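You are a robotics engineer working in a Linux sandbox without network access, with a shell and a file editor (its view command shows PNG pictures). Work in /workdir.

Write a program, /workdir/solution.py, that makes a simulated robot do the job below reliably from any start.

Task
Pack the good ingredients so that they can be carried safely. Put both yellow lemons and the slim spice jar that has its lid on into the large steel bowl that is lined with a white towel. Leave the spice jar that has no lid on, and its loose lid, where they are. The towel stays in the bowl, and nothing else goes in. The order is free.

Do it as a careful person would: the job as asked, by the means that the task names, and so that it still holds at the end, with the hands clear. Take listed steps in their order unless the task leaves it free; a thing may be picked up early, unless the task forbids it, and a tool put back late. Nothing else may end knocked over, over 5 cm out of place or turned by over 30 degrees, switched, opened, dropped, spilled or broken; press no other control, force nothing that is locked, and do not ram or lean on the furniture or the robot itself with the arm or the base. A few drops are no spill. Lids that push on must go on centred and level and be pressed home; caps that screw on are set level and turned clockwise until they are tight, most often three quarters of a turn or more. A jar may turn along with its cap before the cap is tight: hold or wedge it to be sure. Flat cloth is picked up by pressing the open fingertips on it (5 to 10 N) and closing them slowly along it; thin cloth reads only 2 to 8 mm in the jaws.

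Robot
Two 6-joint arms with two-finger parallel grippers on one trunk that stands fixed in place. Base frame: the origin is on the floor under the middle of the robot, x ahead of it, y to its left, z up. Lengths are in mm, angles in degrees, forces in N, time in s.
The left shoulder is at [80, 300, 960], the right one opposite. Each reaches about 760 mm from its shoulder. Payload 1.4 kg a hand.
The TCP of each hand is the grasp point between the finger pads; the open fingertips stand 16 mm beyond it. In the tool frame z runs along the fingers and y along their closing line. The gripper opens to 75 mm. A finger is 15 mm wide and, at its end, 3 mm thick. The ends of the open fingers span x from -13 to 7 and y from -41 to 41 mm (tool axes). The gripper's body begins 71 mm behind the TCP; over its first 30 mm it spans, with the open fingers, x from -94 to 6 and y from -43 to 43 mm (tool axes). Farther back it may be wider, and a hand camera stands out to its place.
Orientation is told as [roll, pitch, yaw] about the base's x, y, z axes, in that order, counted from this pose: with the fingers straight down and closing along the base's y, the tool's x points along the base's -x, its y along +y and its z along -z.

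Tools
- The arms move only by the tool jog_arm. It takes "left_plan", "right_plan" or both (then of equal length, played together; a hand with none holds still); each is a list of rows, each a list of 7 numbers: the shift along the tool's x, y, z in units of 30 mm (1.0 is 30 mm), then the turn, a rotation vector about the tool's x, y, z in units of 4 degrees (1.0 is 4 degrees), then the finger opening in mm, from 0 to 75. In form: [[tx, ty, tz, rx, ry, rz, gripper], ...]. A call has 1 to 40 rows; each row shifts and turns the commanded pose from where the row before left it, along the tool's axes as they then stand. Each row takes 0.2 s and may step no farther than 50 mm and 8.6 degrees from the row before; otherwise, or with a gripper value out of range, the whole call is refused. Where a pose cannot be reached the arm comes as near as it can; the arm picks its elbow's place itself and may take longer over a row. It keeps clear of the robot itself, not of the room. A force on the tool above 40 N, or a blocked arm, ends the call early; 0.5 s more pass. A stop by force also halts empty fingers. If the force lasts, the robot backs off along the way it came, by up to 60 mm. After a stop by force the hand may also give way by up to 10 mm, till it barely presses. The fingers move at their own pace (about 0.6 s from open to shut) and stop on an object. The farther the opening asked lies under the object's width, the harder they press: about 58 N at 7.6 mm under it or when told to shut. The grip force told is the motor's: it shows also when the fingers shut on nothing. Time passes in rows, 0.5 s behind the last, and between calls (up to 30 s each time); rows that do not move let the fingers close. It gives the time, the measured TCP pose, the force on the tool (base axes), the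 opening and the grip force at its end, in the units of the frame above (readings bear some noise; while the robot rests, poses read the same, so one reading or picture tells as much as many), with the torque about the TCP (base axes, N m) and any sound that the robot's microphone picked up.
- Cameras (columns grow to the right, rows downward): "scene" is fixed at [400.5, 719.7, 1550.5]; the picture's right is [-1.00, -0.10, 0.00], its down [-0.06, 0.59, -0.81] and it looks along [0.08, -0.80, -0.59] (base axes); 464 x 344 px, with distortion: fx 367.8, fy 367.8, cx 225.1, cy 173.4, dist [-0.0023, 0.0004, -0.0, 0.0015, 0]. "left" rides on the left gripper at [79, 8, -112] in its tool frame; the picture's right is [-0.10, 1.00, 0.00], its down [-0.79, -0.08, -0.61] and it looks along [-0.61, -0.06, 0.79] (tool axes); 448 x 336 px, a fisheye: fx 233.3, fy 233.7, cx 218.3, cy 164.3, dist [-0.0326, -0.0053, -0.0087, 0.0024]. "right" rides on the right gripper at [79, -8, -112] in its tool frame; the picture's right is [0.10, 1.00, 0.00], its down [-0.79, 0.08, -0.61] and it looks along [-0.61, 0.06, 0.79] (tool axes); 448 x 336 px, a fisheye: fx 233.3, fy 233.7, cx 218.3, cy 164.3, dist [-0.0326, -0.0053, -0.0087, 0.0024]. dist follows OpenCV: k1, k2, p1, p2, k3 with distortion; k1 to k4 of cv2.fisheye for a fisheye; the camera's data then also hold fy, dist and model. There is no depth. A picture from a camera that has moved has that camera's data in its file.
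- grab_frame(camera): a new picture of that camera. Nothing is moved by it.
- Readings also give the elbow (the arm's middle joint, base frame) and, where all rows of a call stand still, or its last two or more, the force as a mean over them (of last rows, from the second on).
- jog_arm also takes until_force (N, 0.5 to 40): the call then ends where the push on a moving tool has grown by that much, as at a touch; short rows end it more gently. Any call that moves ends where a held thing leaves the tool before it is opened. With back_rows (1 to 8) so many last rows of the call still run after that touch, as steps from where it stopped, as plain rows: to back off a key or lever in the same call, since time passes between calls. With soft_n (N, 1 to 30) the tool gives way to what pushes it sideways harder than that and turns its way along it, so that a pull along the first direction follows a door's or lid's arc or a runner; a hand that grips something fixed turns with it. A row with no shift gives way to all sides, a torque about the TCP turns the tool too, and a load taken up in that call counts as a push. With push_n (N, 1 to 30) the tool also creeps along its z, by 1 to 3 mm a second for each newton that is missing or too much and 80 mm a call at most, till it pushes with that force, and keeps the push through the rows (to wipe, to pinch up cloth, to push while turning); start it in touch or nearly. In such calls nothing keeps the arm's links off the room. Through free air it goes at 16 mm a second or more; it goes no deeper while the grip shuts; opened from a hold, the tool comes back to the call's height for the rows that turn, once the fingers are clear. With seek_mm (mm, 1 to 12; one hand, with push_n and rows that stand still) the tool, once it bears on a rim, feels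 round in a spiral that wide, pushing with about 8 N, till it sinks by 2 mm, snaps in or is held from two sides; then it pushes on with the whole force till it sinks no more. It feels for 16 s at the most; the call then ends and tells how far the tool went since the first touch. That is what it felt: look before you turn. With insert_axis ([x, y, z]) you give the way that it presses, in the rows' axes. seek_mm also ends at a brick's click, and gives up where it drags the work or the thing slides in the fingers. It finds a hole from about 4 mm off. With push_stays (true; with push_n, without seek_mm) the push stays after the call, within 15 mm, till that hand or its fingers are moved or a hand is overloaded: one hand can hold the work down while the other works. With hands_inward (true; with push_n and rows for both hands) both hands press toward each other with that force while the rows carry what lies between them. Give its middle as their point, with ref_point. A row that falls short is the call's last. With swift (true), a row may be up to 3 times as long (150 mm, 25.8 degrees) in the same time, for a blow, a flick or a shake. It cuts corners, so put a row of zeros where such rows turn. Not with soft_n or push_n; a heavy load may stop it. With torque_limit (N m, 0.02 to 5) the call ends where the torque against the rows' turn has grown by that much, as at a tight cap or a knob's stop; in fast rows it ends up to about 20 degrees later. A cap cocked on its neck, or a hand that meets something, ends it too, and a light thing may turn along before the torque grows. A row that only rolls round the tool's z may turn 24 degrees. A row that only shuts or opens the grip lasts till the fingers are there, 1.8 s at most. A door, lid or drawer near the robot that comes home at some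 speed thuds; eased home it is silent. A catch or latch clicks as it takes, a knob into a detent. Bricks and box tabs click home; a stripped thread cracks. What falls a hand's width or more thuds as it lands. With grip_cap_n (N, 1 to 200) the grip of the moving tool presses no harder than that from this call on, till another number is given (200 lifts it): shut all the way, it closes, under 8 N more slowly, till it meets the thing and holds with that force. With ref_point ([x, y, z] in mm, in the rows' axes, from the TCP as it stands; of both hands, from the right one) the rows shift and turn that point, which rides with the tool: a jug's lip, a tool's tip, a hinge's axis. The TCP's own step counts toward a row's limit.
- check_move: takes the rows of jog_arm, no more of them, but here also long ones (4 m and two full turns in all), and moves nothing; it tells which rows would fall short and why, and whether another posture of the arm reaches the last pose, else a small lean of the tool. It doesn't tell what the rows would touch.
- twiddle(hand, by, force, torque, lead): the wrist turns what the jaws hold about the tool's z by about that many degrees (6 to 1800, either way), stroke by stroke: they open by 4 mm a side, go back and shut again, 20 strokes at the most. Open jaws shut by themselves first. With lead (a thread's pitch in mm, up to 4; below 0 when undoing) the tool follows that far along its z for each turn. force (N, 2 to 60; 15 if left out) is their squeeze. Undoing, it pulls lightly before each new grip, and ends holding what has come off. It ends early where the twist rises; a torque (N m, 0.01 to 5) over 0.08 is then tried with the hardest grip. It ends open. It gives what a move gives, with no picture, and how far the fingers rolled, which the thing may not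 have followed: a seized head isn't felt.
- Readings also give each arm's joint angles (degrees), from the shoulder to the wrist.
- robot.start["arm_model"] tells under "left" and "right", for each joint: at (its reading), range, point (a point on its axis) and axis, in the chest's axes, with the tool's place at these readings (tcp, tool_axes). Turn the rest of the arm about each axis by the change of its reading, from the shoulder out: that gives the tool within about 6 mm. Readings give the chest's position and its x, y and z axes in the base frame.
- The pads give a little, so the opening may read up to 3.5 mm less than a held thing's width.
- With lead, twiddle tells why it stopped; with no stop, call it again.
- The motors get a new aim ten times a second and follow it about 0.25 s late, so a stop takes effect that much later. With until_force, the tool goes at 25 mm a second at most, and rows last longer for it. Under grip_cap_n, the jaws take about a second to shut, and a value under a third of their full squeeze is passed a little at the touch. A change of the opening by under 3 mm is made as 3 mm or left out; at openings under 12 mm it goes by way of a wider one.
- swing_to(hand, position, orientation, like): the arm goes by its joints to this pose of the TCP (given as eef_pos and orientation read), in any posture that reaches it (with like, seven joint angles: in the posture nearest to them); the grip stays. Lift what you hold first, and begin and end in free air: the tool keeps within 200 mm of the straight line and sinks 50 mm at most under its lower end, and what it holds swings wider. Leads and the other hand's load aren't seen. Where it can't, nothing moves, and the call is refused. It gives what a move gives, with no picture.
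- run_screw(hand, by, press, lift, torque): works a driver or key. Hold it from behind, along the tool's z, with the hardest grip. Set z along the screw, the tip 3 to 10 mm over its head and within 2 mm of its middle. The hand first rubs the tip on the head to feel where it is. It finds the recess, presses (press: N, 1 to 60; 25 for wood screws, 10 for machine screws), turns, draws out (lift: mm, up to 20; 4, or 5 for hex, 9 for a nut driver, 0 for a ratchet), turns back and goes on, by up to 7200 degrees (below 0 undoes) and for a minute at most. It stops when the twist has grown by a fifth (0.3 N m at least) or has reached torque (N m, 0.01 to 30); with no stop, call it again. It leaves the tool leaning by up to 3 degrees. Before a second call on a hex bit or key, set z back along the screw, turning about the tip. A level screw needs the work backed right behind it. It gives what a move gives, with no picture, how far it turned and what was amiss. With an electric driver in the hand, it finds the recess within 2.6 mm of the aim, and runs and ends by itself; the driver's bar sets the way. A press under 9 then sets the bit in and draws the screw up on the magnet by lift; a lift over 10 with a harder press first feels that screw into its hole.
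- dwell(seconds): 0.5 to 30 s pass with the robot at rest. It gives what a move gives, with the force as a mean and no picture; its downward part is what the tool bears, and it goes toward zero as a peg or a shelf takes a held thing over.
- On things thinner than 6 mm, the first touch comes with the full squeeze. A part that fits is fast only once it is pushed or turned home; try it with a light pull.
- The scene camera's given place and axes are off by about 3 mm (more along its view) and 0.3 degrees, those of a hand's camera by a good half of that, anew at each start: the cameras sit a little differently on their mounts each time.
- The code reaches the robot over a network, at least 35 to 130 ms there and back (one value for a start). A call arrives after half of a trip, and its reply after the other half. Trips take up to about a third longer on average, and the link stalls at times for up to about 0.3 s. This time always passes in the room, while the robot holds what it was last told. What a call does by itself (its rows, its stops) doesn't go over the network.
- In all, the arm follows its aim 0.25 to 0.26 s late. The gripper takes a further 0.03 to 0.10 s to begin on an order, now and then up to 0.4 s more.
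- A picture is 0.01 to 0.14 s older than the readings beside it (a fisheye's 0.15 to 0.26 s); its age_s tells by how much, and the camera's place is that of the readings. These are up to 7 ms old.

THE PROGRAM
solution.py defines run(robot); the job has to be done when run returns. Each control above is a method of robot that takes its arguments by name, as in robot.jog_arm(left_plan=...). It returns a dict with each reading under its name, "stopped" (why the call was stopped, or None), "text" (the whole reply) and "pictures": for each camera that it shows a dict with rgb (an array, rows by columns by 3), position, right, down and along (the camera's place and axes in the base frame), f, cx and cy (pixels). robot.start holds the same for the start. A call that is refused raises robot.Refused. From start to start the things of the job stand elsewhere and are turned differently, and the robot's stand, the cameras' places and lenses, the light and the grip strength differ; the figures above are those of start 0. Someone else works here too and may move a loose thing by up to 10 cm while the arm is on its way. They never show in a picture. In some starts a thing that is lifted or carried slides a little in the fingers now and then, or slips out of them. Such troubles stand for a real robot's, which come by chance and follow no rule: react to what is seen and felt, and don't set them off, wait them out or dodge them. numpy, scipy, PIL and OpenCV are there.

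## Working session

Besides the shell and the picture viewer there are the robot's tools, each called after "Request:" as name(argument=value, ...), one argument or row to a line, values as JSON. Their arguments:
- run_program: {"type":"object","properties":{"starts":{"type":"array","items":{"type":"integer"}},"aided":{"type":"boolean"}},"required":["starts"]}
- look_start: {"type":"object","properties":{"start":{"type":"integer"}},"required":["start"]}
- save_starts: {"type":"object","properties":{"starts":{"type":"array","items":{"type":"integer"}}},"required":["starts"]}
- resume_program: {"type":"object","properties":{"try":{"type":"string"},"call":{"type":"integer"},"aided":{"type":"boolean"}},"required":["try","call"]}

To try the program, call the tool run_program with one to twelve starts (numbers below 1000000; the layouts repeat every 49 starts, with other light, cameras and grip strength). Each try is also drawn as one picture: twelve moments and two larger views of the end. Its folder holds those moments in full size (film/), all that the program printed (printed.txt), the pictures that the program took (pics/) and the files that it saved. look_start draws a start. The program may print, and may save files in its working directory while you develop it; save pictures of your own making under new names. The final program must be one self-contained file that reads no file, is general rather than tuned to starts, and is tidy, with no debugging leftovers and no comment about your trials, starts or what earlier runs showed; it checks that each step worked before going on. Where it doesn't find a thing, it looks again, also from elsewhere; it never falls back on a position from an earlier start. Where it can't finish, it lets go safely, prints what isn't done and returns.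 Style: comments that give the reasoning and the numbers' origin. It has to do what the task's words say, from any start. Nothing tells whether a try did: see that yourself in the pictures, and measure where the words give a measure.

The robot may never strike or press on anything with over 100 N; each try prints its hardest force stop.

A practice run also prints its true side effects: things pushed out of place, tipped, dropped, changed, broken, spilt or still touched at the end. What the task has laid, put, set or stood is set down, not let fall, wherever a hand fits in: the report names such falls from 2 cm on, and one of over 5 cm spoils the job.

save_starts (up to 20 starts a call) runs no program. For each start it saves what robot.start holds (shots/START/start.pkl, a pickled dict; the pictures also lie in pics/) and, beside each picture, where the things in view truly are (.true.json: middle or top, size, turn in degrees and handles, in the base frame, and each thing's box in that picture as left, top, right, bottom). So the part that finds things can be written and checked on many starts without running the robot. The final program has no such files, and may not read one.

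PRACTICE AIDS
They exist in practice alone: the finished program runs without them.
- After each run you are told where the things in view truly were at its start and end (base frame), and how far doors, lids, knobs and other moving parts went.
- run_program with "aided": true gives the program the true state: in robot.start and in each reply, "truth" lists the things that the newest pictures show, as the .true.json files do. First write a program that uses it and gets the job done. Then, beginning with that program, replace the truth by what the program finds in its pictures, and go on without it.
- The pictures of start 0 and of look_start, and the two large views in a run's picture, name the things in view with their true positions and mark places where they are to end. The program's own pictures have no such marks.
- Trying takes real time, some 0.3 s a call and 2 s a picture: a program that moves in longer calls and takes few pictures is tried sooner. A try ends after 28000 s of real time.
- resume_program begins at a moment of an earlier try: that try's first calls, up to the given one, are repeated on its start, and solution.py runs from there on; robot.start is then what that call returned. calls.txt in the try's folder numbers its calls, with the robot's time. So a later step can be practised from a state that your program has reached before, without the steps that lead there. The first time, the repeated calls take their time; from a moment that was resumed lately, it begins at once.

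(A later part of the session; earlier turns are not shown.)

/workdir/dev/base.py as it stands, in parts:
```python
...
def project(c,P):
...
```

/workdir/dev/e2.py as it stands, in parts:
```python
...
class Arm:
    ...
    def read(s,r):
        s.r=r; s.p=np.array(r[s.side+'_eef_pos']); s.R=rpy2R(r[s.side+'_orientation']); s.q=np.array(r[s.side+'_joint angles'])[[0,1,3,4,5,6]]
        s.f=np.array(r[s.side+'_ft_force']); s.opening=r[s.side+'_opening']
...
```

Request:
run_program(
  starts=[0,8,9,14,18,22],
  aided=true,
)

```text
start 0: the program ran to its end; ended at 119 s after 96 calls; force stops 0; side effects: none; picture: runs/006_start0/film.png
truly, at the start (base frame, mm): oregano jar middle [510.0, 147.0, 925.0], turned 143.0 degrees; lemon middle [599.0, 295.0, 903.0]; lemon middle [452.0, -379.0, 903.0]; lid middle [510.0, 147.0, 969.0], turned 143.0 degrees; white dish towel middle [576.0, -51.0, 919.0], its own corners [[532.0, -8.0, 892.0], [547.0, -103.0, 890.0], [638.0, -80.0, 919.0], [625.0, 28.0, 956.0]], 20% lying open; steel mixing bowl middle [580.0, -50.0, 937.0], turned -90.0 degrees; lid middle [700.0, -330.0, 884.0], turned -90.0 degrees; cumin jar middle [720.0, -250.0, 925.0], turned -90.0 degrees
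truly, at the end (base frame, mm): oregano jar middle [594.0, -25.0, 918.0], turned -163.0 degrees; lemon middle [541.0, -27.0, 937.0]; lemon middle [565.0, -95.0, 934.0]; lid middle [700.0, -330.0, 884.0], turned -90.0 degrees
0]), ('white', [578.0, -49.0, 906.0]), ('lid', [587.0, 18.0, 926.0])]
83.3 right out 5 p [ 571.   -98.5 1051.4] err [ 0.8 -1.  -9.8] [-0.4  1.1 -0.4] f [ 3.1 -0.1  0.4] open 66.5 0.1 None []
88.3 right park 22 p [ 331.5 -449.1 1099.7] err [ 1.5  0.9 -0.3] [-0.3 -0.1  0.3] f [ 1.5 -2.3  3.1] open 75.0 0.1 None []
[('orega', [593.0, -25.0, 918.0]), ('lemon', [578.0, -101.0, 938.0])]
GRASP lemon [-30.5  27.    0. ] 18.111971615069706 3.9075038160385103 7.951386703658792e-16
92.2 left pre 16 p [558.6 317.7 984.5] err [-2.2  0.1  5.4] [ 0.4 -0.5  0.3] f [-10.   -1.8  -4.8] open 75.0 0.1 None []
93.4 left pre45 3 p [577.1 308.2 946.9] err [-1.2  1.   7.9] [ 0.3 -0.7 -0.1] f [1.2 1.4 3.2] open 75.0 0.0 None []
95.2 left in 6 p [594.  298.5 906. ] err [-1.9  1.7  7.1] [ 0.2 -0.4 -0.2] f [-9.2  0.5 -0.2] open 75.0 0.1 None []
97.2 left grip 2 p [594.9 298.1 901.7] err [-1.   1.3  2.8] [ 0.1 -0.3  0.2] f [-2.5  0.   0. ] open 52.6 21.6 None []
PLACE (-35, 20) 969.0 [-13.9  42.   10. ] 22 1 14
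104.1 left over 24 p [ 531.8  -20.9 1047.3] err [-3.3  1.7 -6.9] [ 1.1  1.4 -0. ] f [ 4.  -4.1  2.9] open 52.4 20.5 None []
105.4 left lower 2 p [ 535.   -22.9 1005.2] err [-4.9  3.5 -0.5] [0.5 0.8 0.2] f [-8.   7.4 -4.6] open 52.4 20.7 None []
   dn [537.1 -22.7 994.1] lag [-3.4  4.1 -1.8] [-0.1 -0.7  1.2  0.5  0.1  0.2] f [-9.9  8.8 -5.4]
   dn [537.1 -25.  984. ] lag [-3.8  2.1 -2.1] [ 0.1 -0.   0.   1.1  0.   0.2] f [-6.4  5.6 -4.3]
   dn [537.1 -25.  974.2] lag [-4.1  2.4 -2.1] [-0.  -0.2  0.3  1.   0.   0.2] f [ 6.4 -5.9  2.2]
   dn [537.  -25.6 965.8] lag [-4.4  1.9 -0.8] [ 0.1 -0.3  0.3  1.   0.   0.2] f [-2.5  2.5 -1.1]
[('orega', [593.0, -26.0, 919.0]), ('lemon', [545.0, -20.0, 961.0]), ('lemon', [578.0, -101.0, 938.0]), ('steel', [580.0, -50.0, 937.0]), ('lid', [587.0, 18.0, 926.0]), ('white', [578.0, -49.0, 905.0])]
111.6 left grip 2 p [537.1 -25.7 965.8] err [-4.3  1.8 -0.8] [ 0.4  0.8 -0.1] f [-4.7  4.2 -2. ] open 66.5 0.2 None []
[('orega', [594.0, -25.0, 918.0]), ('lemon', [541.0, -21.0, 938.0]), ('lemon', [565.0, -95.0, 934.0]), ('steel', [580.0, -50.0, 937.0]), ('lid', [589.0, 19.0, 925.0]), ('white', [578.0, -49.0, 902.0])]
113.1 left out 4 p [ 536.6  -23.7 1034.9] err [ 0.2 -0.1 -9.7] [0.7 0.9 0.2] f [ 9.5 -7.7  4.4] open 66.5 0.0 None []
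119.3 left park 27 p [ 330.5  448.9 1102. ] err [ 0.5 -1.1  2. ] [0.5 0.3 0.2] f [ 2.1 -0.3  1.1] open 75.0 0.0 None []
[('orega', [594.0, -25.0, 918.0]), ('lemon', [541.0, -27.0, 937.0]), ('lemon', [565.0, -95.0, 934.0])]

start 8: the program ran to its end; ended at 130 s after 106 calls; force stops 0; side effects: none; picture: runs/006_start8/film.png
truly, at the start (base frame, mm): oregano jar middle [387.0, 272.0, 925.0], turned -26.0 degrees; lemon middle [549.0, 336.0, 903.0]; lemon middle [574.0, -242.0, 903.0]; lid middle [387.0, 272.0, 969.0], turned -26.0 degrees; white dish towel middle [526.0, -1.0, 919.0], its own corners [[482.0, 42.0, 892.0], [497.0, -53.0, 890.0], [588.0, -30.0, 919.0], [575.0, 78.0, 956.0]], 20% lying open; steel mixing bowl middle [530.0, 0.0, 937.0], turned -90.0 degrees; lid middle [650.0, -280.0, 884.0], turned -90.0 degrees; cumin jar middle [670.0, -200.0, 925.0], turned -90.0 degrees
truly, at the end (base frame, mm): oregano jar middle [387.0, 272.0, 925.0], turned -26.0 degrees; steel bowl top [530.0, -1.0, 879.0], turned -91.0 degrees; lemon middle [549.0, 336.0, 903.0]; lemon middle [532.0, 2.0, 926.0]; lid middle [387.0, 272.0, 969.0], turned -26.0 degrees; steel mixing bowl middle [530.0, -1.0, 937.0], turned -91.0 degrees; white dish towel middle [527.0, -1.0, 909.0], its own corners [[484.0, 40.0, 892.0], [496.0, -52.0, 889.0], [589.0, -35.0, 915.0], [552.0, 85.0, 940.0]], 21% lying open; lid middle [650.0, -280.0, 884.0], turned -90.0 degrees
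-0.1 -0.2 -0.3] f [ 3.5 -1.3  3. ] open 74.6 0.0 None []
[('lemon', [532.0, 2.0, 926.0]), ('steel', [530.0, -1.0, 937.0]), ('white', [527.0, -1.0, 909.0])]
GRASP lemon [-55.8  27.    0. ] 18.111971615069706 1.6364412687296912 1.5902773407317584e-15
101.9 left pre 20 p [ 394.6  142.3 1261.2] err [-129.4 -230.4  282.1] [-20.4 -83.7 -16.7] f [-3.1 -0.3 -4. ] open 74.9 0.1 None []
103.3 left pre45 3 p [ 424.4  110.6 1266.8] err [-111.1 -245.2  327.8] [-20.5 -82.5 -17. ] f [-2.3  2.5 -3. ] open 74.9 0.0 None []
105.2 left in 6 p [ 455.    80.1 1278.7] err [ -92.  -258.8  379.8] [-20.5 -82.7 -17. ] f [-3.4  2.2 -4. ] open 74.9 0.1 None []
109.8 left grip 2 p [ 455.4   79.8 1279.8] err [ -91.6 -259.1  380.9] [-20.4 -82.9 -16.8] f [-1.2  1.5 -1.1] open 0.0 10.7 None []
PLACE (40, 0) 976.0 [-72.6  63.   90. ] 113 4 43
114.7 left over 53 p [ 161.9  183.6 1244.1] err [-87.2 500.  103.3] [-62.1 -16.6  17.9] f [ 2.   1.8 -1.5] open 0.0 10.8 None ['row 1 (row 1: joint 6 at its end (1 is at the shoulder); short by 13.0 mm and 1.0 degrees)']
116.4 left lower 4 p [ 197.   112.9 1222.4] err [-55.7 446.4 158.8] [-61.5 -16.7  17.7] f [-0.1  0.5 -0.3] open 0.0 11.5 None []
   dn [ 200.1  104.8 1221.2] lag [-52.9 439.9 168.7] [  1.7 -90.  101.  -77.5  17.1  -7.5] f [-0.5  3.7 -3.3]
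   dn [ 206.    95.6 1216.1] lag [-47.3 432.2 174.8] [ -0.  -87.7 100.6 -78.8  16.1  -6.2] f [-2.3  1.3 -0.5]
   dn [ 209.7   86.2 1213.7] lag [-43.9 424.1 183.7] [ -0.8 -85.5  99.7 -80.   15.4  -5.2] f [ 0.4  0.1 -3.1]
   dn [ 214.6   76.6 1210.4] lag [-39.2 415.6 191.6] [ -1.8 -83.5  98.8 -80.7  14.7  -4.3] f [ 1.   3.1 -3.1]
   dn [ 219.2   67.5 1205.9] lag [-34.8 407.4 198.4] [ -2.5 -81.2  98.1 -82.1  14.1  -3.7] f [-0.9  2.8 -1. ]
[('lemon', [532.0, 2.0, 926.0]), ('steel', [530.0, -1.0, 937.0]), ('white', [527.0, -1.0, 909.0])]
123.8 left grip 2 p [ 219.1   67.2 1206.2] err [-34.9 407.1 198.7] [-61.9 -16.8  17.5] f [-0.6  1.7 -2.5] open 14.0 0.0 None []
[('lemon', [532.0, 2.0, 926.0]), ('steel', [530.0, -1.0, 937.0]), ('white', [527.0, -1.0, 909.0])]
125.3 left out 3 p [ 196.   117.1 1232.1] err [-56.7 450.6 168.5] [-63.3 -16.8  17.6] f [ 2.  -2.2  1.1] open 14.0 0.0 None []
129.6 left park 42 p [ 357.5  268.8 1097.3] err [  27.5 -181.2   -2.7] [ 36.2 -91.8 -60. ] f [-3.2 -3.9  0. ] open 74.9 0.1 None ['row 1 (row 1: joint 3, 4 at its end (1 is at the shoulder); short by 11.0 mm and 3.0 degrees)']
[('lemon', [532.0, 2.0, 926.0]), ('steel', [530.0, -1.0, 937.0]), ('white', [527.0, -1.0, 909.0])]

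start 9: the program ran to its end; ended at 119 s after 94 calls; force stops 0; side effects: steel bowl was pushed out of place; lemon was dropped, not set down; lemon was let fall 7 cm into its place; picture: runs/006_start9/film.png
truly, at the start (base frame, mm): oregano jar middle [526.0, 284.0, 925.0], turned 72.0 degrees; steel bowl top [630.0, 50.0, 879.0], turned -90.0 degrees; lemon middle [696.0, 280.0, 903.0]; lemon middle [499.0, -301.0, 903.0]; lid middle [750.0, -230.0, 884.0], turned -90.0 degrees; lid middle [526.0, 284.0, 969.0], turned 72.0 degrees; cumin jar middle [770.0, -150.0, 925.0], turned -90.0 degrees; white dish towel middle [626.0, 49.0, 919.0], its own corners [[582.0, 92.0, 892.0], [597.0, -3.0, 890.0], [688.0, 20.0, 919.0], [675.0, 128.0, 956.0]], 20% lying open; steel mixing bowl middle [630.0, 50.0, 937.0], turned -90.0 degrees
truly, at the end (base frame, mm): oregano jar middle [603.0, -116.0, 923.0], turned -49.0 degrees; steel bowl top [594.0, -126.0, 879.0], turned -76.0 degrees; lemon middle [639.0, 78.0, 904.0]; lemon middle [611.0, -173.0, 934.0]; lid middle [569.0, -145.0, 924.0], turned -49.0 degrees; steel mixing bowl middle [594.0, -126.0, 937.0], turned -76.0 degrees
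3  0. ] f [-6.3 -3.1 -0.4]
[('orega', [642.0, 55.0, 923.0]), ('lemon', [629.0, 10.0, 961.0]), ('steel', [630.0, 50.0, 937.0]), ('lid', [604.0, 32.0, 923.0]), ('white', [627.0, 47.0, 903.0])]
79.7 right grip 2 p [633.7   5.9 958.2] err [-0.9 -1.5  0.7] [ 0.1 -0.8 -0. ] f [-1.7 -0.7  0.8] open 66.3 0.0 None []
[('orega', [642.0, 55.0, 923.0]), ('lemon', [648.0, 2.0, 936.0]), ('steel', [630.0, 50.0, 937.0]), ('lid', [603.0, 34.0, 922.0]), ('white', [627.0, 50.0, 902.0])]
81.4 right out 5 p [ 626.6    2.  1049.2] err [  0.2  -1.2 -18. ] [-0.6  0.9 -0. ] f [-2.1 -1.2 -2.1] open 66.3 0.1 None []
87.6 right park 27 p [ 332.3 -451.3 1091. ] err [ 2.3 -1.3 -9. ] [ 0.  -0.1  0.4] f [ 1.8 -0.3 -0.8] open 75.0 0.0 None []
[('orega', [642.0, 55.0, 923.0]), ('lemon', [643.0, 0.0, 936.0])]
GRASP lemon [-39.3  51.   12. ] 12.975938024730794 21.355933793213804 9.29848523178788
92.4 left pre 21 p [639.5 326.8 949.8] err [-1.9  0.7 -4.8] [ 0.3 -0.4  0.3] f [-7.  -1.3 -1.3] open 74.6 0.1 None []
93.9 left pre45 4 p [664.4 304.2 921.5] err [-4.   0.3 -4.8] [ 0.1 -0.2 -0.3] f [-10.9  -1.   -1.1] open 74.6 0.1 None []
95.7 left in 6 p [695.5 286.3 902.1] err [0.  4.5 4.2] [ 0.2 -1.5  0.1] f [-10.7  -0.6   0.4] open 74.6 0.1 None []
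98.2 left grip 2 p [697.8 284.8 901.4] err [2.3 3.  3.5] [ 0.2 -1.6  0.2] f [-8.9  0.1  1.1] open 56.3 21.2 None []
PLACE (-35, -20) 969.0 [-33.7  42.   10. ] 11 1 8
104.2 left over 20 p [ 593.6   46.7 1021.2] err [  3.3   8.7 -26.7] [2.4 1.1 0.9] f [ 7.7 -2.   1.4] open 55.8 22.0 None []
105.3 left lower 2 p [ 595.6   45.8 1018.2] err [ 1.   9.9 10.4] [ 0.5 -2.4  1.3] f [-11.7   7.8  -1.6] open 55.8 22.3 None []
   dn [ 603.    44.3 1013. ] lag [ 7.8  8.7 15.3] [-0.5 -2.8  3.3 -3.9  2.1 -0.4] f [2.8 0.5 4.7]
   dn [ 606.    44.5 1009.9] lag [10.2  9.2 22.2] [-0.6 -3.4  3.5 -4.8  2.1 -0.3] f [1.8 1.7 5.4]
   dn [602.2  46.4 982.1] lag [ 6.1 11.2  4.5] [-0.7 -2.3  4.  -3.5  1.8 -0.2] f [-12.8   8.8  -2.2]
   dn [601.9  46.3 974.3] lag [ 5.6 11.2  6.8] [-0.7 -2.1  2.9 -2.4  1.8 -0.2] f [-9.2  6.9 -0.8]
[('lemon', [606.0, 48.0, 976.0])]
111.8 left grip 2 p [603.1  44.9 971.3] err [6.8 9.8 3.8] [ 0.1 -2.1  1.5] f [-1.9  2.8  2. ] open 69.5 0.0 None []
[('lemon', [623.0, 78.0, 906.0])]
113.2 left out 4 p [ 590.9   38.5 1030.1] err [  0.6   0.5 -17.8] [0.8 0.4 0.3] f [-2.4  1.6 -1.9] open 69.5 0.1 None []
119.0 left park 25 p [ 332.6  449.1 1091.7] err [ 2.6 -0.9 -8.3] [ 0.4 -0.3 -0.6] f [3.  1.2 2.6] open 74.6 0.0 None []
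[('lemon', [639.0, 78.0, 904.0])]

start 14: the program ran to its end; ended at 118 s after 93 calls; force stops 0; side effects: lemon was let fall 3 cm into its place; picture: runs/006_start14/film.png
truly, at the start (base frame, mm): oregano jar middle [494.0, 159.0, 925.0], turned -100.0 degrees; lemon middle [691.0, 188.0, 903.0]; lemon middle [585.0, -328.0, 903.0]; lid middle [494.0, 159.0, 969.0], turned -100.0 degrees; white dish towel middle [626.0, -51.0, 919.0], its own corners [[582.0, -8.0, 892.0], [597.0, -103.0, 890.0], [688.0, -80.0, 919.0], [675.0, 28.0, 956.0]], 20% lying open; steel mixing bowl middle [630.0, -50.0, 937.0], turned -90.0 degrees; lid middle [750.0, -330.0, 884.0], turned -90.0 degrees; cumin jar middle [770.0, -250.0, 925.0], turned -90.0 degrees
truly, at the end (base frame, mm): oregano jar middle [648.0, -64.0, 924.0], turned 107.0 degrees; lemon middle [578.0, -31.0, 931.0]; lemon middle [656.0, 1.0, 926.0]
truly, parts that move: induction plate power key slides from 0 (shut) to 2 (open) mm: -0 at the start, -0 to -0 on the way, -0 at the end; induction plate minus key slides from 0 (shut) to 2 (open) mm: -0 at the start, -0 to -0 on the way, -0 at the end; induction plate plus key slides from 0 (shut) to 2 (open) mm: -0 at the start, -0 to -0 on the way, -0 at the end
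 right out 5 p [ 623.4  -11.3 1056.9] err [ -0.6  -1.3 -15.4] [-0.6  0.6  0.2] f [10.7  7.   3.1] open 66.3 0.1 None []
85.0 right park 28 p [ 332.9 -452.  1094.4] err [ 2.9 -2.  -5.6] [-0.5 -0.1 -0.5] f [ 3.9 -1.2  2.7] open 75.0 0.1 None []
[('orega', [648.0, -64.0, 924.0]), ('lemon', [657.0, 0.0, 928.0])]
GRASP lemon [12.4 48.   0. ] 19.14839147649832 8.359064237822265 0.0
90.5 left pre 24 p [623.2 173.6 957.3] err [-0.7  0.4 -0.9] [-0.  -0.3 -0. ] f [-2.3  1.4  0.2] open 74.7 0.2 None []
91.8 left pre45 3 p [653.8 179.6 925.3] err [-2.7 -0.8 -2.8] [ 0.2 -0.1  0.5] f [-9.2  2.4 -1.5] open 74.7 0.1 None []
93.7 left in 6 p [689.5 184.8 900.2] err [ 0.3 -2.8  2.3] [-0.1 -1.   0.4] f [-12.    2.8  -2.7] open 74.7 0.0 None []
95.9 left grip 2 p [689.3 184.6 899.5] err [ 0.1 -3.   1.6] [ 0.  -0.6  0.1] f [-8.2  1.4  0. ] open 53.0 21.3 None []
PLACE (-20, 35) 962.0 [-21.6  48.   50. ] 9 1 6
101.5 left over 20 p [ 600.5   -7.1 1038.9] err [  0.    0.8 -24.7] [1.3 2.1 0.3] f [13.2 -9.2  4.1] open 53.0 20.3 None []
102.8 left lower 3 p [ 604.1   -9.7 1000.1] err [ -1.9   2.1 -10.9] [0.6 1.2 0.2] f [ 0.9 -0.9  0.2] open 53.0 20.7 None []
   dn [603. -10. 991.] lag [-3.7  2.3 -9.4] [ 0.1 -0.4  2.1 -0.3  0.1  0.3] f [-5.2  4.7 -2.6]
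   dn [604.  -10.  981.3] lag [-3.2  2.6 -8.5] [-0.  -0.3  1.9 -0.4  0.1  0.3] f [-8.5  5.7 -3.2]
   dn [604.5 -11.1 971.9] lag [-3.   1.8 -7.3] [ 0.1 -0.3  1.8 -0.5  0.1  0.3] f [-7.4  4.9 -2.8]
   dn [604.8 -11.2 961.9] lag [-2.9  1.8 -6.7] [ 0.1 -0.5  2.  -0.7  0.1  0.3] f [-2.5  2.5  0.2]
   dn [605.4 -10.9 952.1] lag [-2.4  2.1 -5.9] [-0.  -0.5  1.9 -0.7 -0.  -0. ] f [-2.8  2.2  0.3]
[('orega', [648.0, -65.0, 924.0]), ('lemon', [607.0, -19.0, 953.0]), ('lemon', [657.0, 0.0, 928.0]), ('steel', [630.0, -50.0, 937.0]), ('white', [626.0, -53.0, 902.0]), ('lid', [605.0, -76.0, 925.0])]
110.4 left grip 2 p [608.3 -11.8 956. ] err [ 0.5  1.2 -2. ] [-0.1 -0.2  0. ] f [-3.6  2.6 -0.4] open 66.7 0.1 None []
[('orega', [648.0, -64.0, 924.0]), ('lemon', [609.0, -20.0, 951.0]), ('lemon', [657.0, 1.0, 927.0]), ('steel', [629.0, -49.0, 937.0]), ('white', [625.0, -53.0, 902.0]), ('lid', [605.0, -76.0, 926.0])]
112.1 left out 5 p [ 602.    -7.8 1050.3] err [  1.5   0.1 -13.3] [0.7 1.  0. ] f [ 1.8 -0.8 -1.2] open 66.7 0.0 None []
118.1 left park 27 p [ 334.6  449.7 1094.5] err [ 4.6 -0.3 -5.5] [ 0.6 -0.3 -0.2] f [2.8 1.8 3.3] open 74.7 0.0 None []
[('orega', [648.0, -64.0, 924.0]), ('lemon', [578.0, -31.0, 931.0]), ('lemon', [656.0, 1.0, 926.0])]

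start 18: the program ran to its end; ended at 124 s after 96 calls; force stops 0; side effects: none; picture: runs/006_start18/film.png
truly, at the start (base frame, mm): oregano jar middle [562.0, 280.0, 925.0], turned -84.0 degrees; lemon middle [572.0, 157.0, 903.0]; lemon middle [573.0, -380.0, 903.0]; lid middle [562.0, 280.0, 969.0], turned -84.0 degrees; white dish towel middle [576.0, -51.0, 919.0], its own corners [[532.0, -8.0, 892.0], [547.0, -103.0, 890.0], [638.0, -80.0, 919.0], [625.0, 28.0, 956.0]], 20% lying open; steel mixing bowl middle [580.0, -50.0, 937.0], turned -90.0 degrees; lid middle [700.0, -330.0, 884.0], turned -90.0 degrees; cumin jar middle [720.0, -250.0, 925.0], turned -90.0 degrees
truly, at the end (base frame, mm): oregano jar middle [615.0, -66.0, 916.0], turned 120.0 degrees; lemon middle [624.0, -7.0, 934.0]; lemon middle [545.0, -33.0, 933.0]; lid middle [700.0, -330.0, 884.0], turned -90.0 degrees
.0, 917.0])]
83.1 right out 5 p [ 550.2  -17.9 1045.7] err [ 1.9  0.2 -9.5] [-0.7  0.9 -0.1] f [6.1 4.2 1.9] open 66.3 0.0 None []
88.7 right park 24 p [ 332.2 -449.8 1101.2] err [2.2 0.2 1.2] [-0.6 -0.3 -0.1] f [3.  0.1 2.9] open 75.0 0.1 None []
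[('orega', [617.0, -63.0, 917.0]), ('lemon', [547.0, -30.0, 934.0])]
GRASP lemon [-30.6  36.    0. ] 18.07004536264454 2.3338081856322326 0.0
93.4 left pre 20 p [523.4 186.2 974.1] err [-0.6  0.8  2.8] [ 0.2 -0.1  0.2] f [-5.   1.4 -2.3] open 75.0 0.1 None []
94.9 left pre45 4 p [543.7 174.1 935.7] err [-3.1  2.2  0.9] [ 0.1  0.5 -0.2] f [-7.5  2.7 -0.2] open 75.0 0.0 None []
96.7 left in 6 p [566.9 160.6 900.1] err [-2.6  2.1  1.7] [ 0.1  0.4 -0.3] f [-8.   2.1 -1.2] open 75.0 0.1 None []
98.9 left grip 2 p [568.4 159.7 901.4] err [-1.1  1.2  3. ] [-0.1  0.  -0.1] f [-1.5  0.9  1.4] open 52.9 21.0 None []
PLACE (20, 35) 969.0 [-63.9  42.   80. ] 6 0 22
106.4 left over 28 p [ 594.4   -3.8 1057.7] err [-1.2  4.4 -6.8] [0.5 1.8 0.8] f [-8.2  4.2 -4.4] open 52.6 20.6 None []
107.5 left lower 2 p [ 598.8   -6.4 1018.4] err [-2.   4.5 -4.2] [0.7 1.4 0.5] f [2.  0.4 0.6] open 52.6 20.5 None []
   dn [ 598.9   -7.2 1005.1] lag [-2.8  4.1 -7. ] [-0.2  0.5 -0.5  1.9  0.1  0.2] f [-8.4  3.8 -3.6]
   dn [599.6  -8.1 998. ] lag [-2.8  3.6 -3.5] [-0.1 -0.2  0.4  1.   0.1  0.2] f [-4.7  2.4 -2.8]
   dn [599.8  -8.4 987.5] lag [-3.2  3.6 -3.4] [-0.1  0.1 -0.2  1.6  0.1  0.1] f [0.8 0.1 0.4]
   dn [601.   -9.4 979.5] lag [-2.4  2.8 -0.9] [-0.1 -0.1 -0.   1.  -0.1  0. ] f [-1.8  1.6 -0.5]
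   dn [601.3 -11.  977.1] lag [-2.3  1.3  7.3] [ 0.  -1.1  0.5  0.3  0.   0.1] f [-10.4   5.   -2.4]
[('orega', [616.0, -63.0, 917.0]), ('lemon', [598.0, -16.0, 976.0]), ('lemon', [548.0, -30.0, 933.0]), ('steel', [588.0, -52.0, 938.0]), ('white', [577.0, -53.0, 903.0]), ('lid', [579.0, -86.0, 917.0])]
115.4 left grip 2 p [604.3 -11.  980. ] err [ 0.7  1.3 10.2] [-0.7 -0.8  0.5] f [0.4 0.1 0.7] open 66.3 0.1 None []
[('orega', [615.0, -65.0, 918.0]), ('lemon', [624.0, -5.0, 936.0]), ('lemon', [544.0, -33.0, 933.0]), ('steel', [586.0, -51.0, 939.0]), ('white', [574.0, -54.0, 904.0]), ('lid', [577.0, -88.0, 917.0])]
116.9 left out 4 p [ 597.8   -8.1 1058. ] err [ 2.2  0.1 -6.5] [0.3 0.6 0.2] f [ 6.7 -2.8  2.7] open 66.5 0.0 None []
123.7 left park 28 p [ 334.5  450.5 1101.4] err [4.5 0.5 1.4] [ 0.1 -0.  -0.4] f [2.8 1.3 3. ] open 75.0 0.0 None []
[('orega', [615.0, -66.0, 916.0]), ('lemon', [624.0, -7.0, 934.0]), ('lemon', [545.0, -33.0, 933.0])]

start 22: the program ran to its end; ended at 129 s after 97 calls; force stops 0; side effects: none; picture: runs/006_start22/film.png
truly, at the start (base frame, mm): oregano jar middle [485.0, 210.0, 925.0], turned 117.0 degrees; steel bowl top [580.0, -100.0, 879.0], turned -90.0 degrees; lemon middle [634.0, 265.0, 903.0]; lemon middle [505.0, -373.0, 903.0]; lid middle [485.0, 210.0, 969.0], turned 117.0 degrees; white dish towel middle [576.0, -101.0, 919.0], its own corners [[532.0, -58.0, 892.0], [547.0, -153.0, 890.0], [638.0, -130.0, 919.0], [625.0, -22.0, 956.0]], 20% lying open; steel mixing bowl middle [580.0, -100.0, 937.0], turned -90.0 degrees; lid middle [700.0, -380.0, 884.0], turned -90.0 degrees; cumin jar middle [720.0, -300.0, 925.0], turned -90.0 degrees
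truly, at the end (base frame, mm): oregano jar middle [602.0, -113.0, 922.0], turned -76.0 degrees; lemon middle [534.0, -85.0, 937.0]; lemon middle [590.0, -52.0, 930.0]; lid middle [700.0, -380.0, 884.0], turned -90.0 degrees; lid middle [559.0, -124.0, 922.0], turned -76.0 degrees
-126.0, 925.0])]
89.8 right out 6 p [ 569.2  -70.8 1048.8] err [-5.9 -3.5 -8.8] [ 0.7 -2.1 -0.6] f [11.4  3.7  4.4] open 66.7 0.1 None []
95.3 right park 23 p [ 322.7 -451.9 1078.2] err [ -7.3  -1.9 -21.8] [ 1.3 -3.5  0.3] f [ 2.6 -2.2  2. ] open 74.9 0.2 None []
[('orega', [605.0, -113.0, 923.0]), ('lemon', [585.0, -54.0, 931.0]), ('lid', [562.0, -124.0, 924.0])]
GRASP lemon [ 4. 33.  0.] 18.22415863275296 3.3630912671266002 0.0
99.9 left pre 19 p [579.9 264.3 976.9] err [-2.1  2.9  2.8] [-0.1 -0.1  0. ] f [-3.3 -0.6 -0.6] open 74.9 0.0 None []
101.3 left pre45 3 p [603.8 264.3 938.8] err [-2.7  1.2  2.5] [-0.   0.2  0.2] f [-11.4   1.   -2.4] open 74.9 0.0 None []
103.2 left in 6 p [628.1 264.8 902.3] err [-2.8  0.   3.7] [0.1 0.1 0.3] f [-8.6 -0.4 -1. ] open 74.9 0.1 None []
105.7 left grip 2 p [631.3 265.3 903.6] err [0.4 0.5 5. ] [-0.  -0.6  0.4] f [-1.2 -0.3  1.2] open 52.6 21.5 None []
PLACE (-40, 0) 962.0 [-17.6  45.  -30. ] 9 0 6
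112.2 left over 24 p [ 529.   -91.  1048.4] err [-2.4  3.5 -7.8] [ 1.3  1.2 -0.3] f [-9.9  9.8 -7.8] open 52.3 20.3 None []
113.6 left lower 3 p [ 534.6  -94.9 1002.7] err [-1.4  3.7 -1.4] [ 0.5  0.7 -0.1] f [-0.3  1.   1. ] open 52.3 20.3 None []
   dn [535.6 -95.2 990.4] lag [-0.9  3.8 -3.2] [-0.3  0.2 -0.3  1.2 -0.2 -0.2] f [-4.2  4.1 -1.8]
   dn [535.6 -95.9 981.3] lag [-1.3  3.5 -1.8] [-0.2 -0.3  0.5  0.5 -0.1 -0.2] f [ 1.3 -1.3  0.8]
   dn [537.7 -95.4 972.8] lag [0.6 4.2 0.2] [-0.4 -0.1 -0.2  0.7 -0.3 -0.2] f [-12.4  11.3  -4.7]
   dn [537.2 -98.1 966.2] lag [-0.   1.6  4.1] [-0.2 -0.1 -0.8  0.8 -0.4 -0.1] f [-4.5  3.3 -0.1]
[('orega', [605.0, -112.0, 923.0]), ('lemon', [541.0, -88.0, 960.0]), ('lemon', [585.0, -54.0, 929.0]), ('steel', [582.0, -97.0, 937.0]), ('lid', [562.0, -123.0, 924.0]), ('white', [578.0, -97.0, 902.0])]
120.1 left grip 2 p [ 539.8 -100.5  969. ] err [ 2.6 -0.8  6.9] [-0.8 -0.6  0.1] f [-1.7  1.8  0. ] open 65.9 0.1 None []
[('orega', [602.0, -115.0, 921.0]), ('lemon', [529.0, -93.0, 942.0]), ('lemon', [586.0, -54.0, 931.0]), ('steel', [580.0, -97.0, 937.0]), ('lid', [559.0, -126.0, 921.0]), ('white', [576.0, -98.0, 900.0])]
121.7 left out 4 p [ 533.9  -93.2 1046. ] err [  2.5   1.3 -10.2] [0.8 0.9 0.1] f [-0.4  1.9 -2.8] open 66.3 0.0 None []
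128.6 left park 30 p [ 334.4  451.1 1100.2] err [4.4 1.1 0.2] [ 0.5 -0.   0.4] f [1.6 0.  1.2] open 74.9 0.1 None []
[('orega', [602.0, -113.0, 922.0]), ('lemon', [534.0, -85.0, 937.0]), ('lemon', [590.0, -52.0, 930.0]), ('lid', [559.0, -124.0, 922.0])]
```

```bash
cd /workdir; f(){ sed 's/np.float64//g; s/ None \[\]//; s/  */ /g' $1 | grep -v '^\[(' ; }; f runs/006_start8/printed.txt | head -10 | cut -c1-260; echo; f runs/006_start22/printed.txt | sed -n '/GRASP lemon/,/park/p' | head -22 | cut -c1-140; tail -n 12 runs/006_start9/calls.txt | cut -c1-100 | head -3
```

```text
1.4 left up 4 p [ 293.2 377.4 1011.9] err [ 0.9 -1.2 -2.8] [-0.1 0.3 -0.1] f [-3.5 -1.3 -4.3] open 74.9 0.1
4.2 left survey 11 p [ 399.7 282.4 1140.2] err [-0.3 2.4 0.2] [ 0.1 -0.1 0. ] f [-3.8 0.5 -4.3] open 74.9 0.0
5.6 right up 4 p [ 300.7 -245.5 1009.6] err [ 0.7 -1.2 -4.5] [-0.1 0.5 -0.1] f [-1.3 0.2 -2.4] open 74.9 0.1
8.4 right survey 11 p [ 398.6 -278.5 1142.9] err [-1.4 1.5 2.9] [ 0.2 -0.4 -0.1] f [-2.9 1.8 -4.3] open 74.9 0.0
11.3 left park 10 p [ 331.5 450. 1098.2] err [ 1.5 -0. -1.8] [-0.2 0.4 -0.5] f [2.4 1.1 3. ] open 74.9 0.0
13.9 right park 10 p [ 329.5 -450.4 1098.1] err [-0.5 -0.4 -1.9] [0.2 0.5 0.4] f [ 3.5 -1. 2.9] open 74.9 0.3
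GRASP jar [-4.9 54. 0. ] 30.768362018849075 0.0 0.0
18.8 left pre 32 p [ 220.4 295.9 1155.3] err [-92.7 17.6 177.6] [ -2.8 -43.8 3.1] f [0.2 1.2 2.9] open 74.9 0.1 None ['row 20 (row 20: joint 2 at its end (1 is at the shoulder); short by 4.0 mm and 3.0 degrees)']
20.2 left pre45 3 p [ 263.2 290.9 1165.2] err [-86.2 15.7 214. ] [ -3.2 -44.5 2.3] f [-2.1 2.2 -0.4] open 74.9 0.1
22.1 left in 6 p [ 308.4 291.8 1168.9] err [-77.3 19.7 244.1] [ -2.7 -44. 2.8] f [-1.5 -2.1 -0.4] open 74.9 0.1

GRASP lemon [20.7 12. 0. ] 18.68634486171709 1.367169255959646 0.0
58.9 right pre 12 p [ 481.8 -384.1 992.8] err [-1.5 -2.9 4.8] [-0.2 -0.6 -0.3] f [0.7 0.4 1.7] open 74.9 0.1
60.3 right pre45 3 p [ 491.5 -380.1 950.5] err [-0.6 -2.2 6.5] [-0.2 -0.6 0. ] f [-3.2 -0.9 1.4] open 74.9 0.1
62.2 right in 6 p [ 501.2 -377. 907.1] err [ 0.4 -2.4 7.1] [-0. -0.8 0.2] f [-0.8 -1.2 1.3] open 74.9 0.1
64.5 right grip 2 p [ 500.9 -375.3 903.9] err [ 0.1 -0.7 3.9] [-0.1 -0.6 0.2] f [-2.7 -0.1 0.2] open 53.0 21.4
PLACE (0, 40) 913.0 [ 61. 30. -40.] 7 4 10
71.7 right over 22 p [ 568.9 -73.1 1051.5] err [-6.2 -5.8 -6.1] [-0.6 1.6 -0.9] f [-4.1 -2.2 -4.6] open 52.6 20.1
72.9 right lower 2 p [ 577.7 -69.2 1006.1] err [-3.3 -4.5 -3.6] [-0.4 1.1 -0.6] f [ 3.2 1.8 -0.3] open 52.6 20.6
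 dn [ 578.3 -67.7 1000.7] lag [-3.4 -3.3 0.6] [-0.1 -0.4 0.3 0.9 0.2 0.3] f [ 1.1 -0.4 0.8]
 dn [579.2 -67.4 990.7] lag [-3.1 -3.2 0.3] [-0.1 -0.6 0.8 0.5 0.2 0.2] f [0.6 0.4 1.2]
 dn [580. -67.2 981.9] lag [-2.7 -3.2 1.1] [-0.1 -0.2 -0.1 1.1 0.2 0.2] f [ 2.4 -1.1 -0.4]
 dn [579.8 -66.7 971.1] lag [-3.2 -2.8 -0. ] [-0. -0.5 0.6 0.6 0.2 0.1] f [-2.4 -2.2 -0.6]
 dn [580.2 -66.3 962.1] lag [-2.9 -2.5 0.6] [-0. -0.8 1.2 0.1 0.2 0.1] f [6.2 2.6 2.1]
 dn [580.3 -66. 950.8] lag [-2.7 -2.1 -1. ] [-0. -0.4 0.8 0.2 0.3 0.1] f [-12.3 -5.8 -4.1]
 dn [581.8 -66.8 943.2] lag [-1. -2.9 1.1] [-0.1 -0.8 1.3 -0.4 0.2 0. ] f [-7.5 -3. -1.2]
 dn [582.9 -65.6 937.9] lag [ 0.5 -1.5 5.4] [-0.1 -0.8 0.6 -0.3 0.2 0.1] f [2.8 1.4 0.1]
 dn [584.2 -64.5 934.1] lag [ 2.3 -0.2 11.3] [-0. -1.5 0.8 -1. 0.1 0.1] f [-7. -2.7 0.2]
 dn [585.7 -65. 931.2] lag [ 4.5 -0.4 18. ] [-0.2 -2.4 1.3 -1.7 0.1 0. ] f [1.2 0.3 4. ]
87.7 right grip 2 p [589.4 -64.5 936. ] err [ 8.2 0.1 22.8] [ 1.4 -3.7 -0.5] f [ 0.2 -0.4 -0.4] open 66.3 0.0 None ["row 1 (row 1: the arm c
89.8 right out 6 p [ 569.2 -70.8 1048.8] err [-5.9 -3.5 -8.8] [ 0.7 -2.1 -0.6] f [11.4 3.7 4.4] open 66.7 0.1
95.3 right park 23 p [ 322.7 -451.9 1078.2] err [ -7.3 -1.9 -21.8] [ 1.3 -3.5 0.3] f [ 2.6 -2.2 2. ] open 74.9 0.2
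GRASP lemon [ 4. 33. 0.] 18.22415863275296 3.3630912671266002 0.0
83 108.0 s jog_arm
84 109.3 s jog_arm
85 110.5 s jog_arm
```

View /workdir/runs/006_start9/film.png

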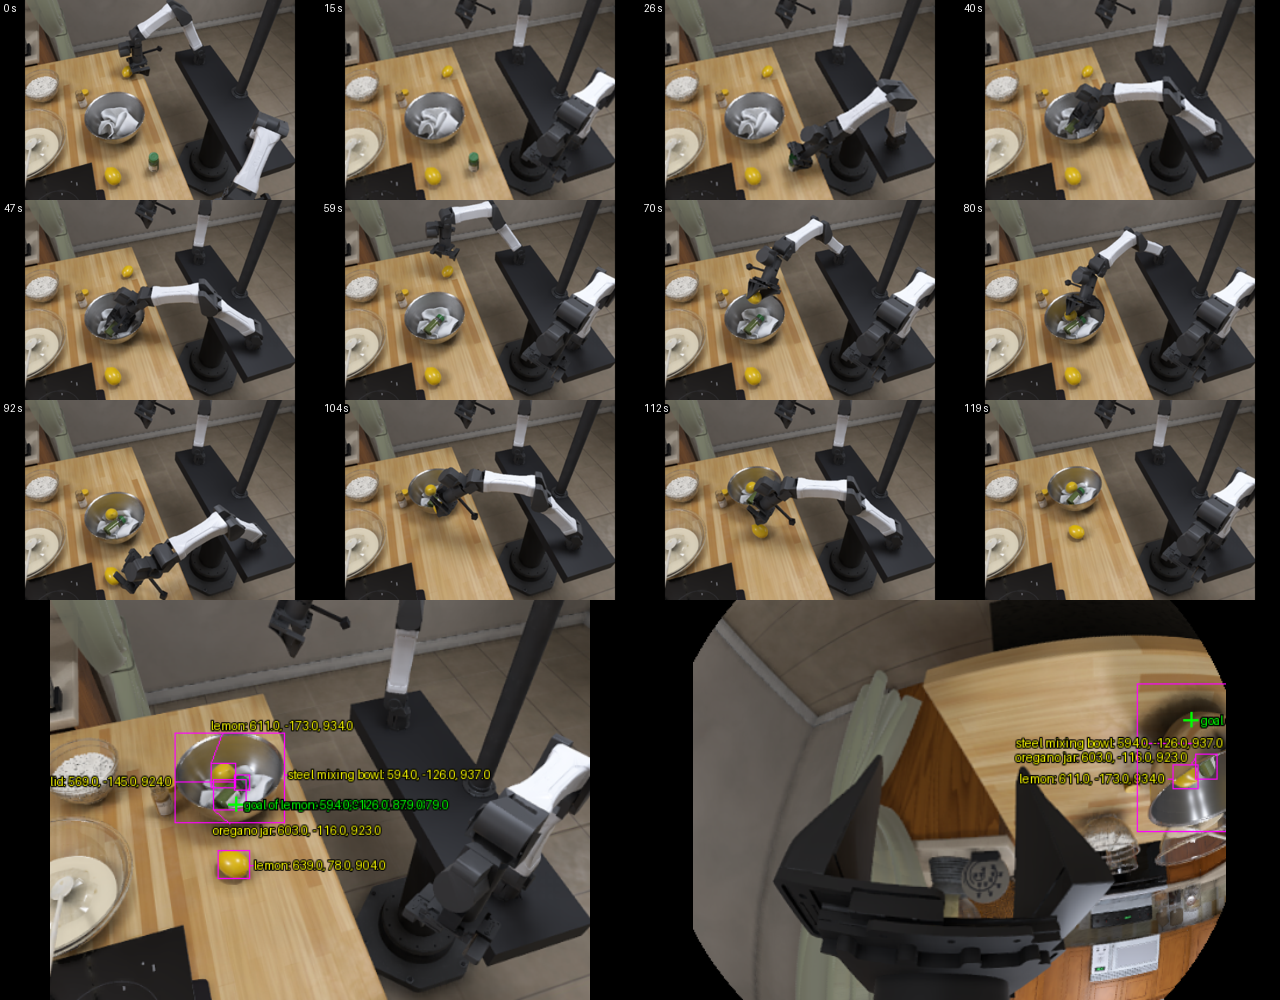

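```bash
cd /workdir; grep -h -o '\["row.*\|\[.row.*' runs/006_start{0,9,14,18,22}/printed.txt | cut -c1-300 | sort | uniq -c; cd dev; cat > a4.py <<'EOF'
for f in ('base','geo','vis0'): exec(open(f+'.py').read())
from scipy.optimize import least_squares
import glob
def outline(t):
    c=np.array(t['centre']); a=np.radians(np.arange(0,360,10))
    if t['name']=='steel mixing bowl': prof=[(47,-62),(65,-52),(83,-37),(103,-12),(116,18),(129,60)]
    elif t['name'] in('oregano jar','cumin jar') and t.get('tilt')==0: prof=[(21.5,-50),(21.5,25),(17,50)]
    elif t['name']=='lid' and t.get('tilt')==0: prof=[(19.5,-9),(19.5,9)]
    elif t['name']=='lemon': return c[None]
    else: return None
    return np.vstack([np.stack([c[0]+r*np.cos(a),c[1]+r*np.sin(a),c[2]+h+0*a],-1) for r,h in prof])
def true_cam(e):
    c=e['pic']; items=[]
    for t in e['truth']:
        if 'box' not in t or 'centre' not in t: continue
        P=outline(t); b=np.array(t['box'],float)
        if P is None or b[0]<2 or b[1]<2 or b[2]>446 or b[3]>334: continue
        items.append((P,b))
    def cam(x):
        D=Rot.from_rotvec(x[:3],degrees=True).as_matrix(); k=dict(c)
        for n in ('right','down','along'): k[n]=D@c[n]
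        k['position']=e['p']+x[3:]+D@(c['position']-e['p']); return k
    def res(x):
        k=cam(x); r=[x[:3]/6,x[3:]/15]
        for P,b in items:
            u=project(k,P)
            r.append((u[0]-(b[:2]+b[2:])/2)/2 if len(P)==1 else np.r_[u.min(0),u.max(0)]-b)
        return np.concatenate(r)
    s=least_squares(res,np.zeros(6),loss='soft_l1')
    sd=np.sqrt(np.diag(np.linalg.inv(s.jac.T@s.jac)))
    return s.x,sd,len(items),np.abs(s.fun[6:]).mean() if items else 0
if __name__=='__main__':
  for run in ('006_start0','006_start14','006_start18','006_start22'):
    print(run)
    for e in pickle.load(open(f'../runs/{run}/log.pkl','rb')):
        if e['cam']=='scene' or not e['tag'].startswith(('survey','pre90','pre0','out')): continue
        x,sd,n,r=true_cam(e)
        if n>=3: print('  ',e['cam'][0],e['tag'].ljust(12),'q',e['q'].round().astype(int),'rot(tool)',e['R'].T@x[:3],'tcp',x[3:],'sd',sd[3:].max().round(),n,round(r,1))
EOF
python3 a4.py
```

```text
      1 ["row 1 (row 1: the arm can't take that pose from this posture; short by 0.0 mm and 3.0 degrees)"]
      2 ['row 4 (row 4: joint 4 at its end (1 is at the shoulder); short by 5.0 mm and 0.0 degrees)']
      1 ['row 4 (row 4: joint 4 at its end (1 is at the shoulder); short by 7.0 mm and 0.0 degrees)']
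      1 ['row 4 (row 4: joint 4 at its end (1 is at the shoulder); short by 8.0 mm and 0.0 degrees)']
006_start0
006_start14
006_start18
006_start22
```

```bash
cd /workdir/dev; python3 -c "
import pickle
L=pickle.load(open('../runs/006_start0/log.pkl','rb'))
print([(t['name'],t.get('box'),list(t)) for t in L[0]['truth']][:4])
"; ls ../runs/006_start0/pics | head -12
```

```text
[('oregano jar', None, ['name', 'centre', 'size', 'yaw', 'tilt', 'foot_top_z']), ('lemon', None, ['name', 'centre', 'corners', 'top_z']), ('lemon', None, ['name', 'centre', 'corners', 'top_z']), ('lid', None, ['name', 'centre', 'size', 'yaw', 'tilt', 'foot_top_z'])]
000_left.json
000_left.png
000_right.json
000_right.png
000_scene.json
000_scene.png
006_left.json
006_left.png
007_right.json
007_right.png
008_scene.json
008_scene.png
```

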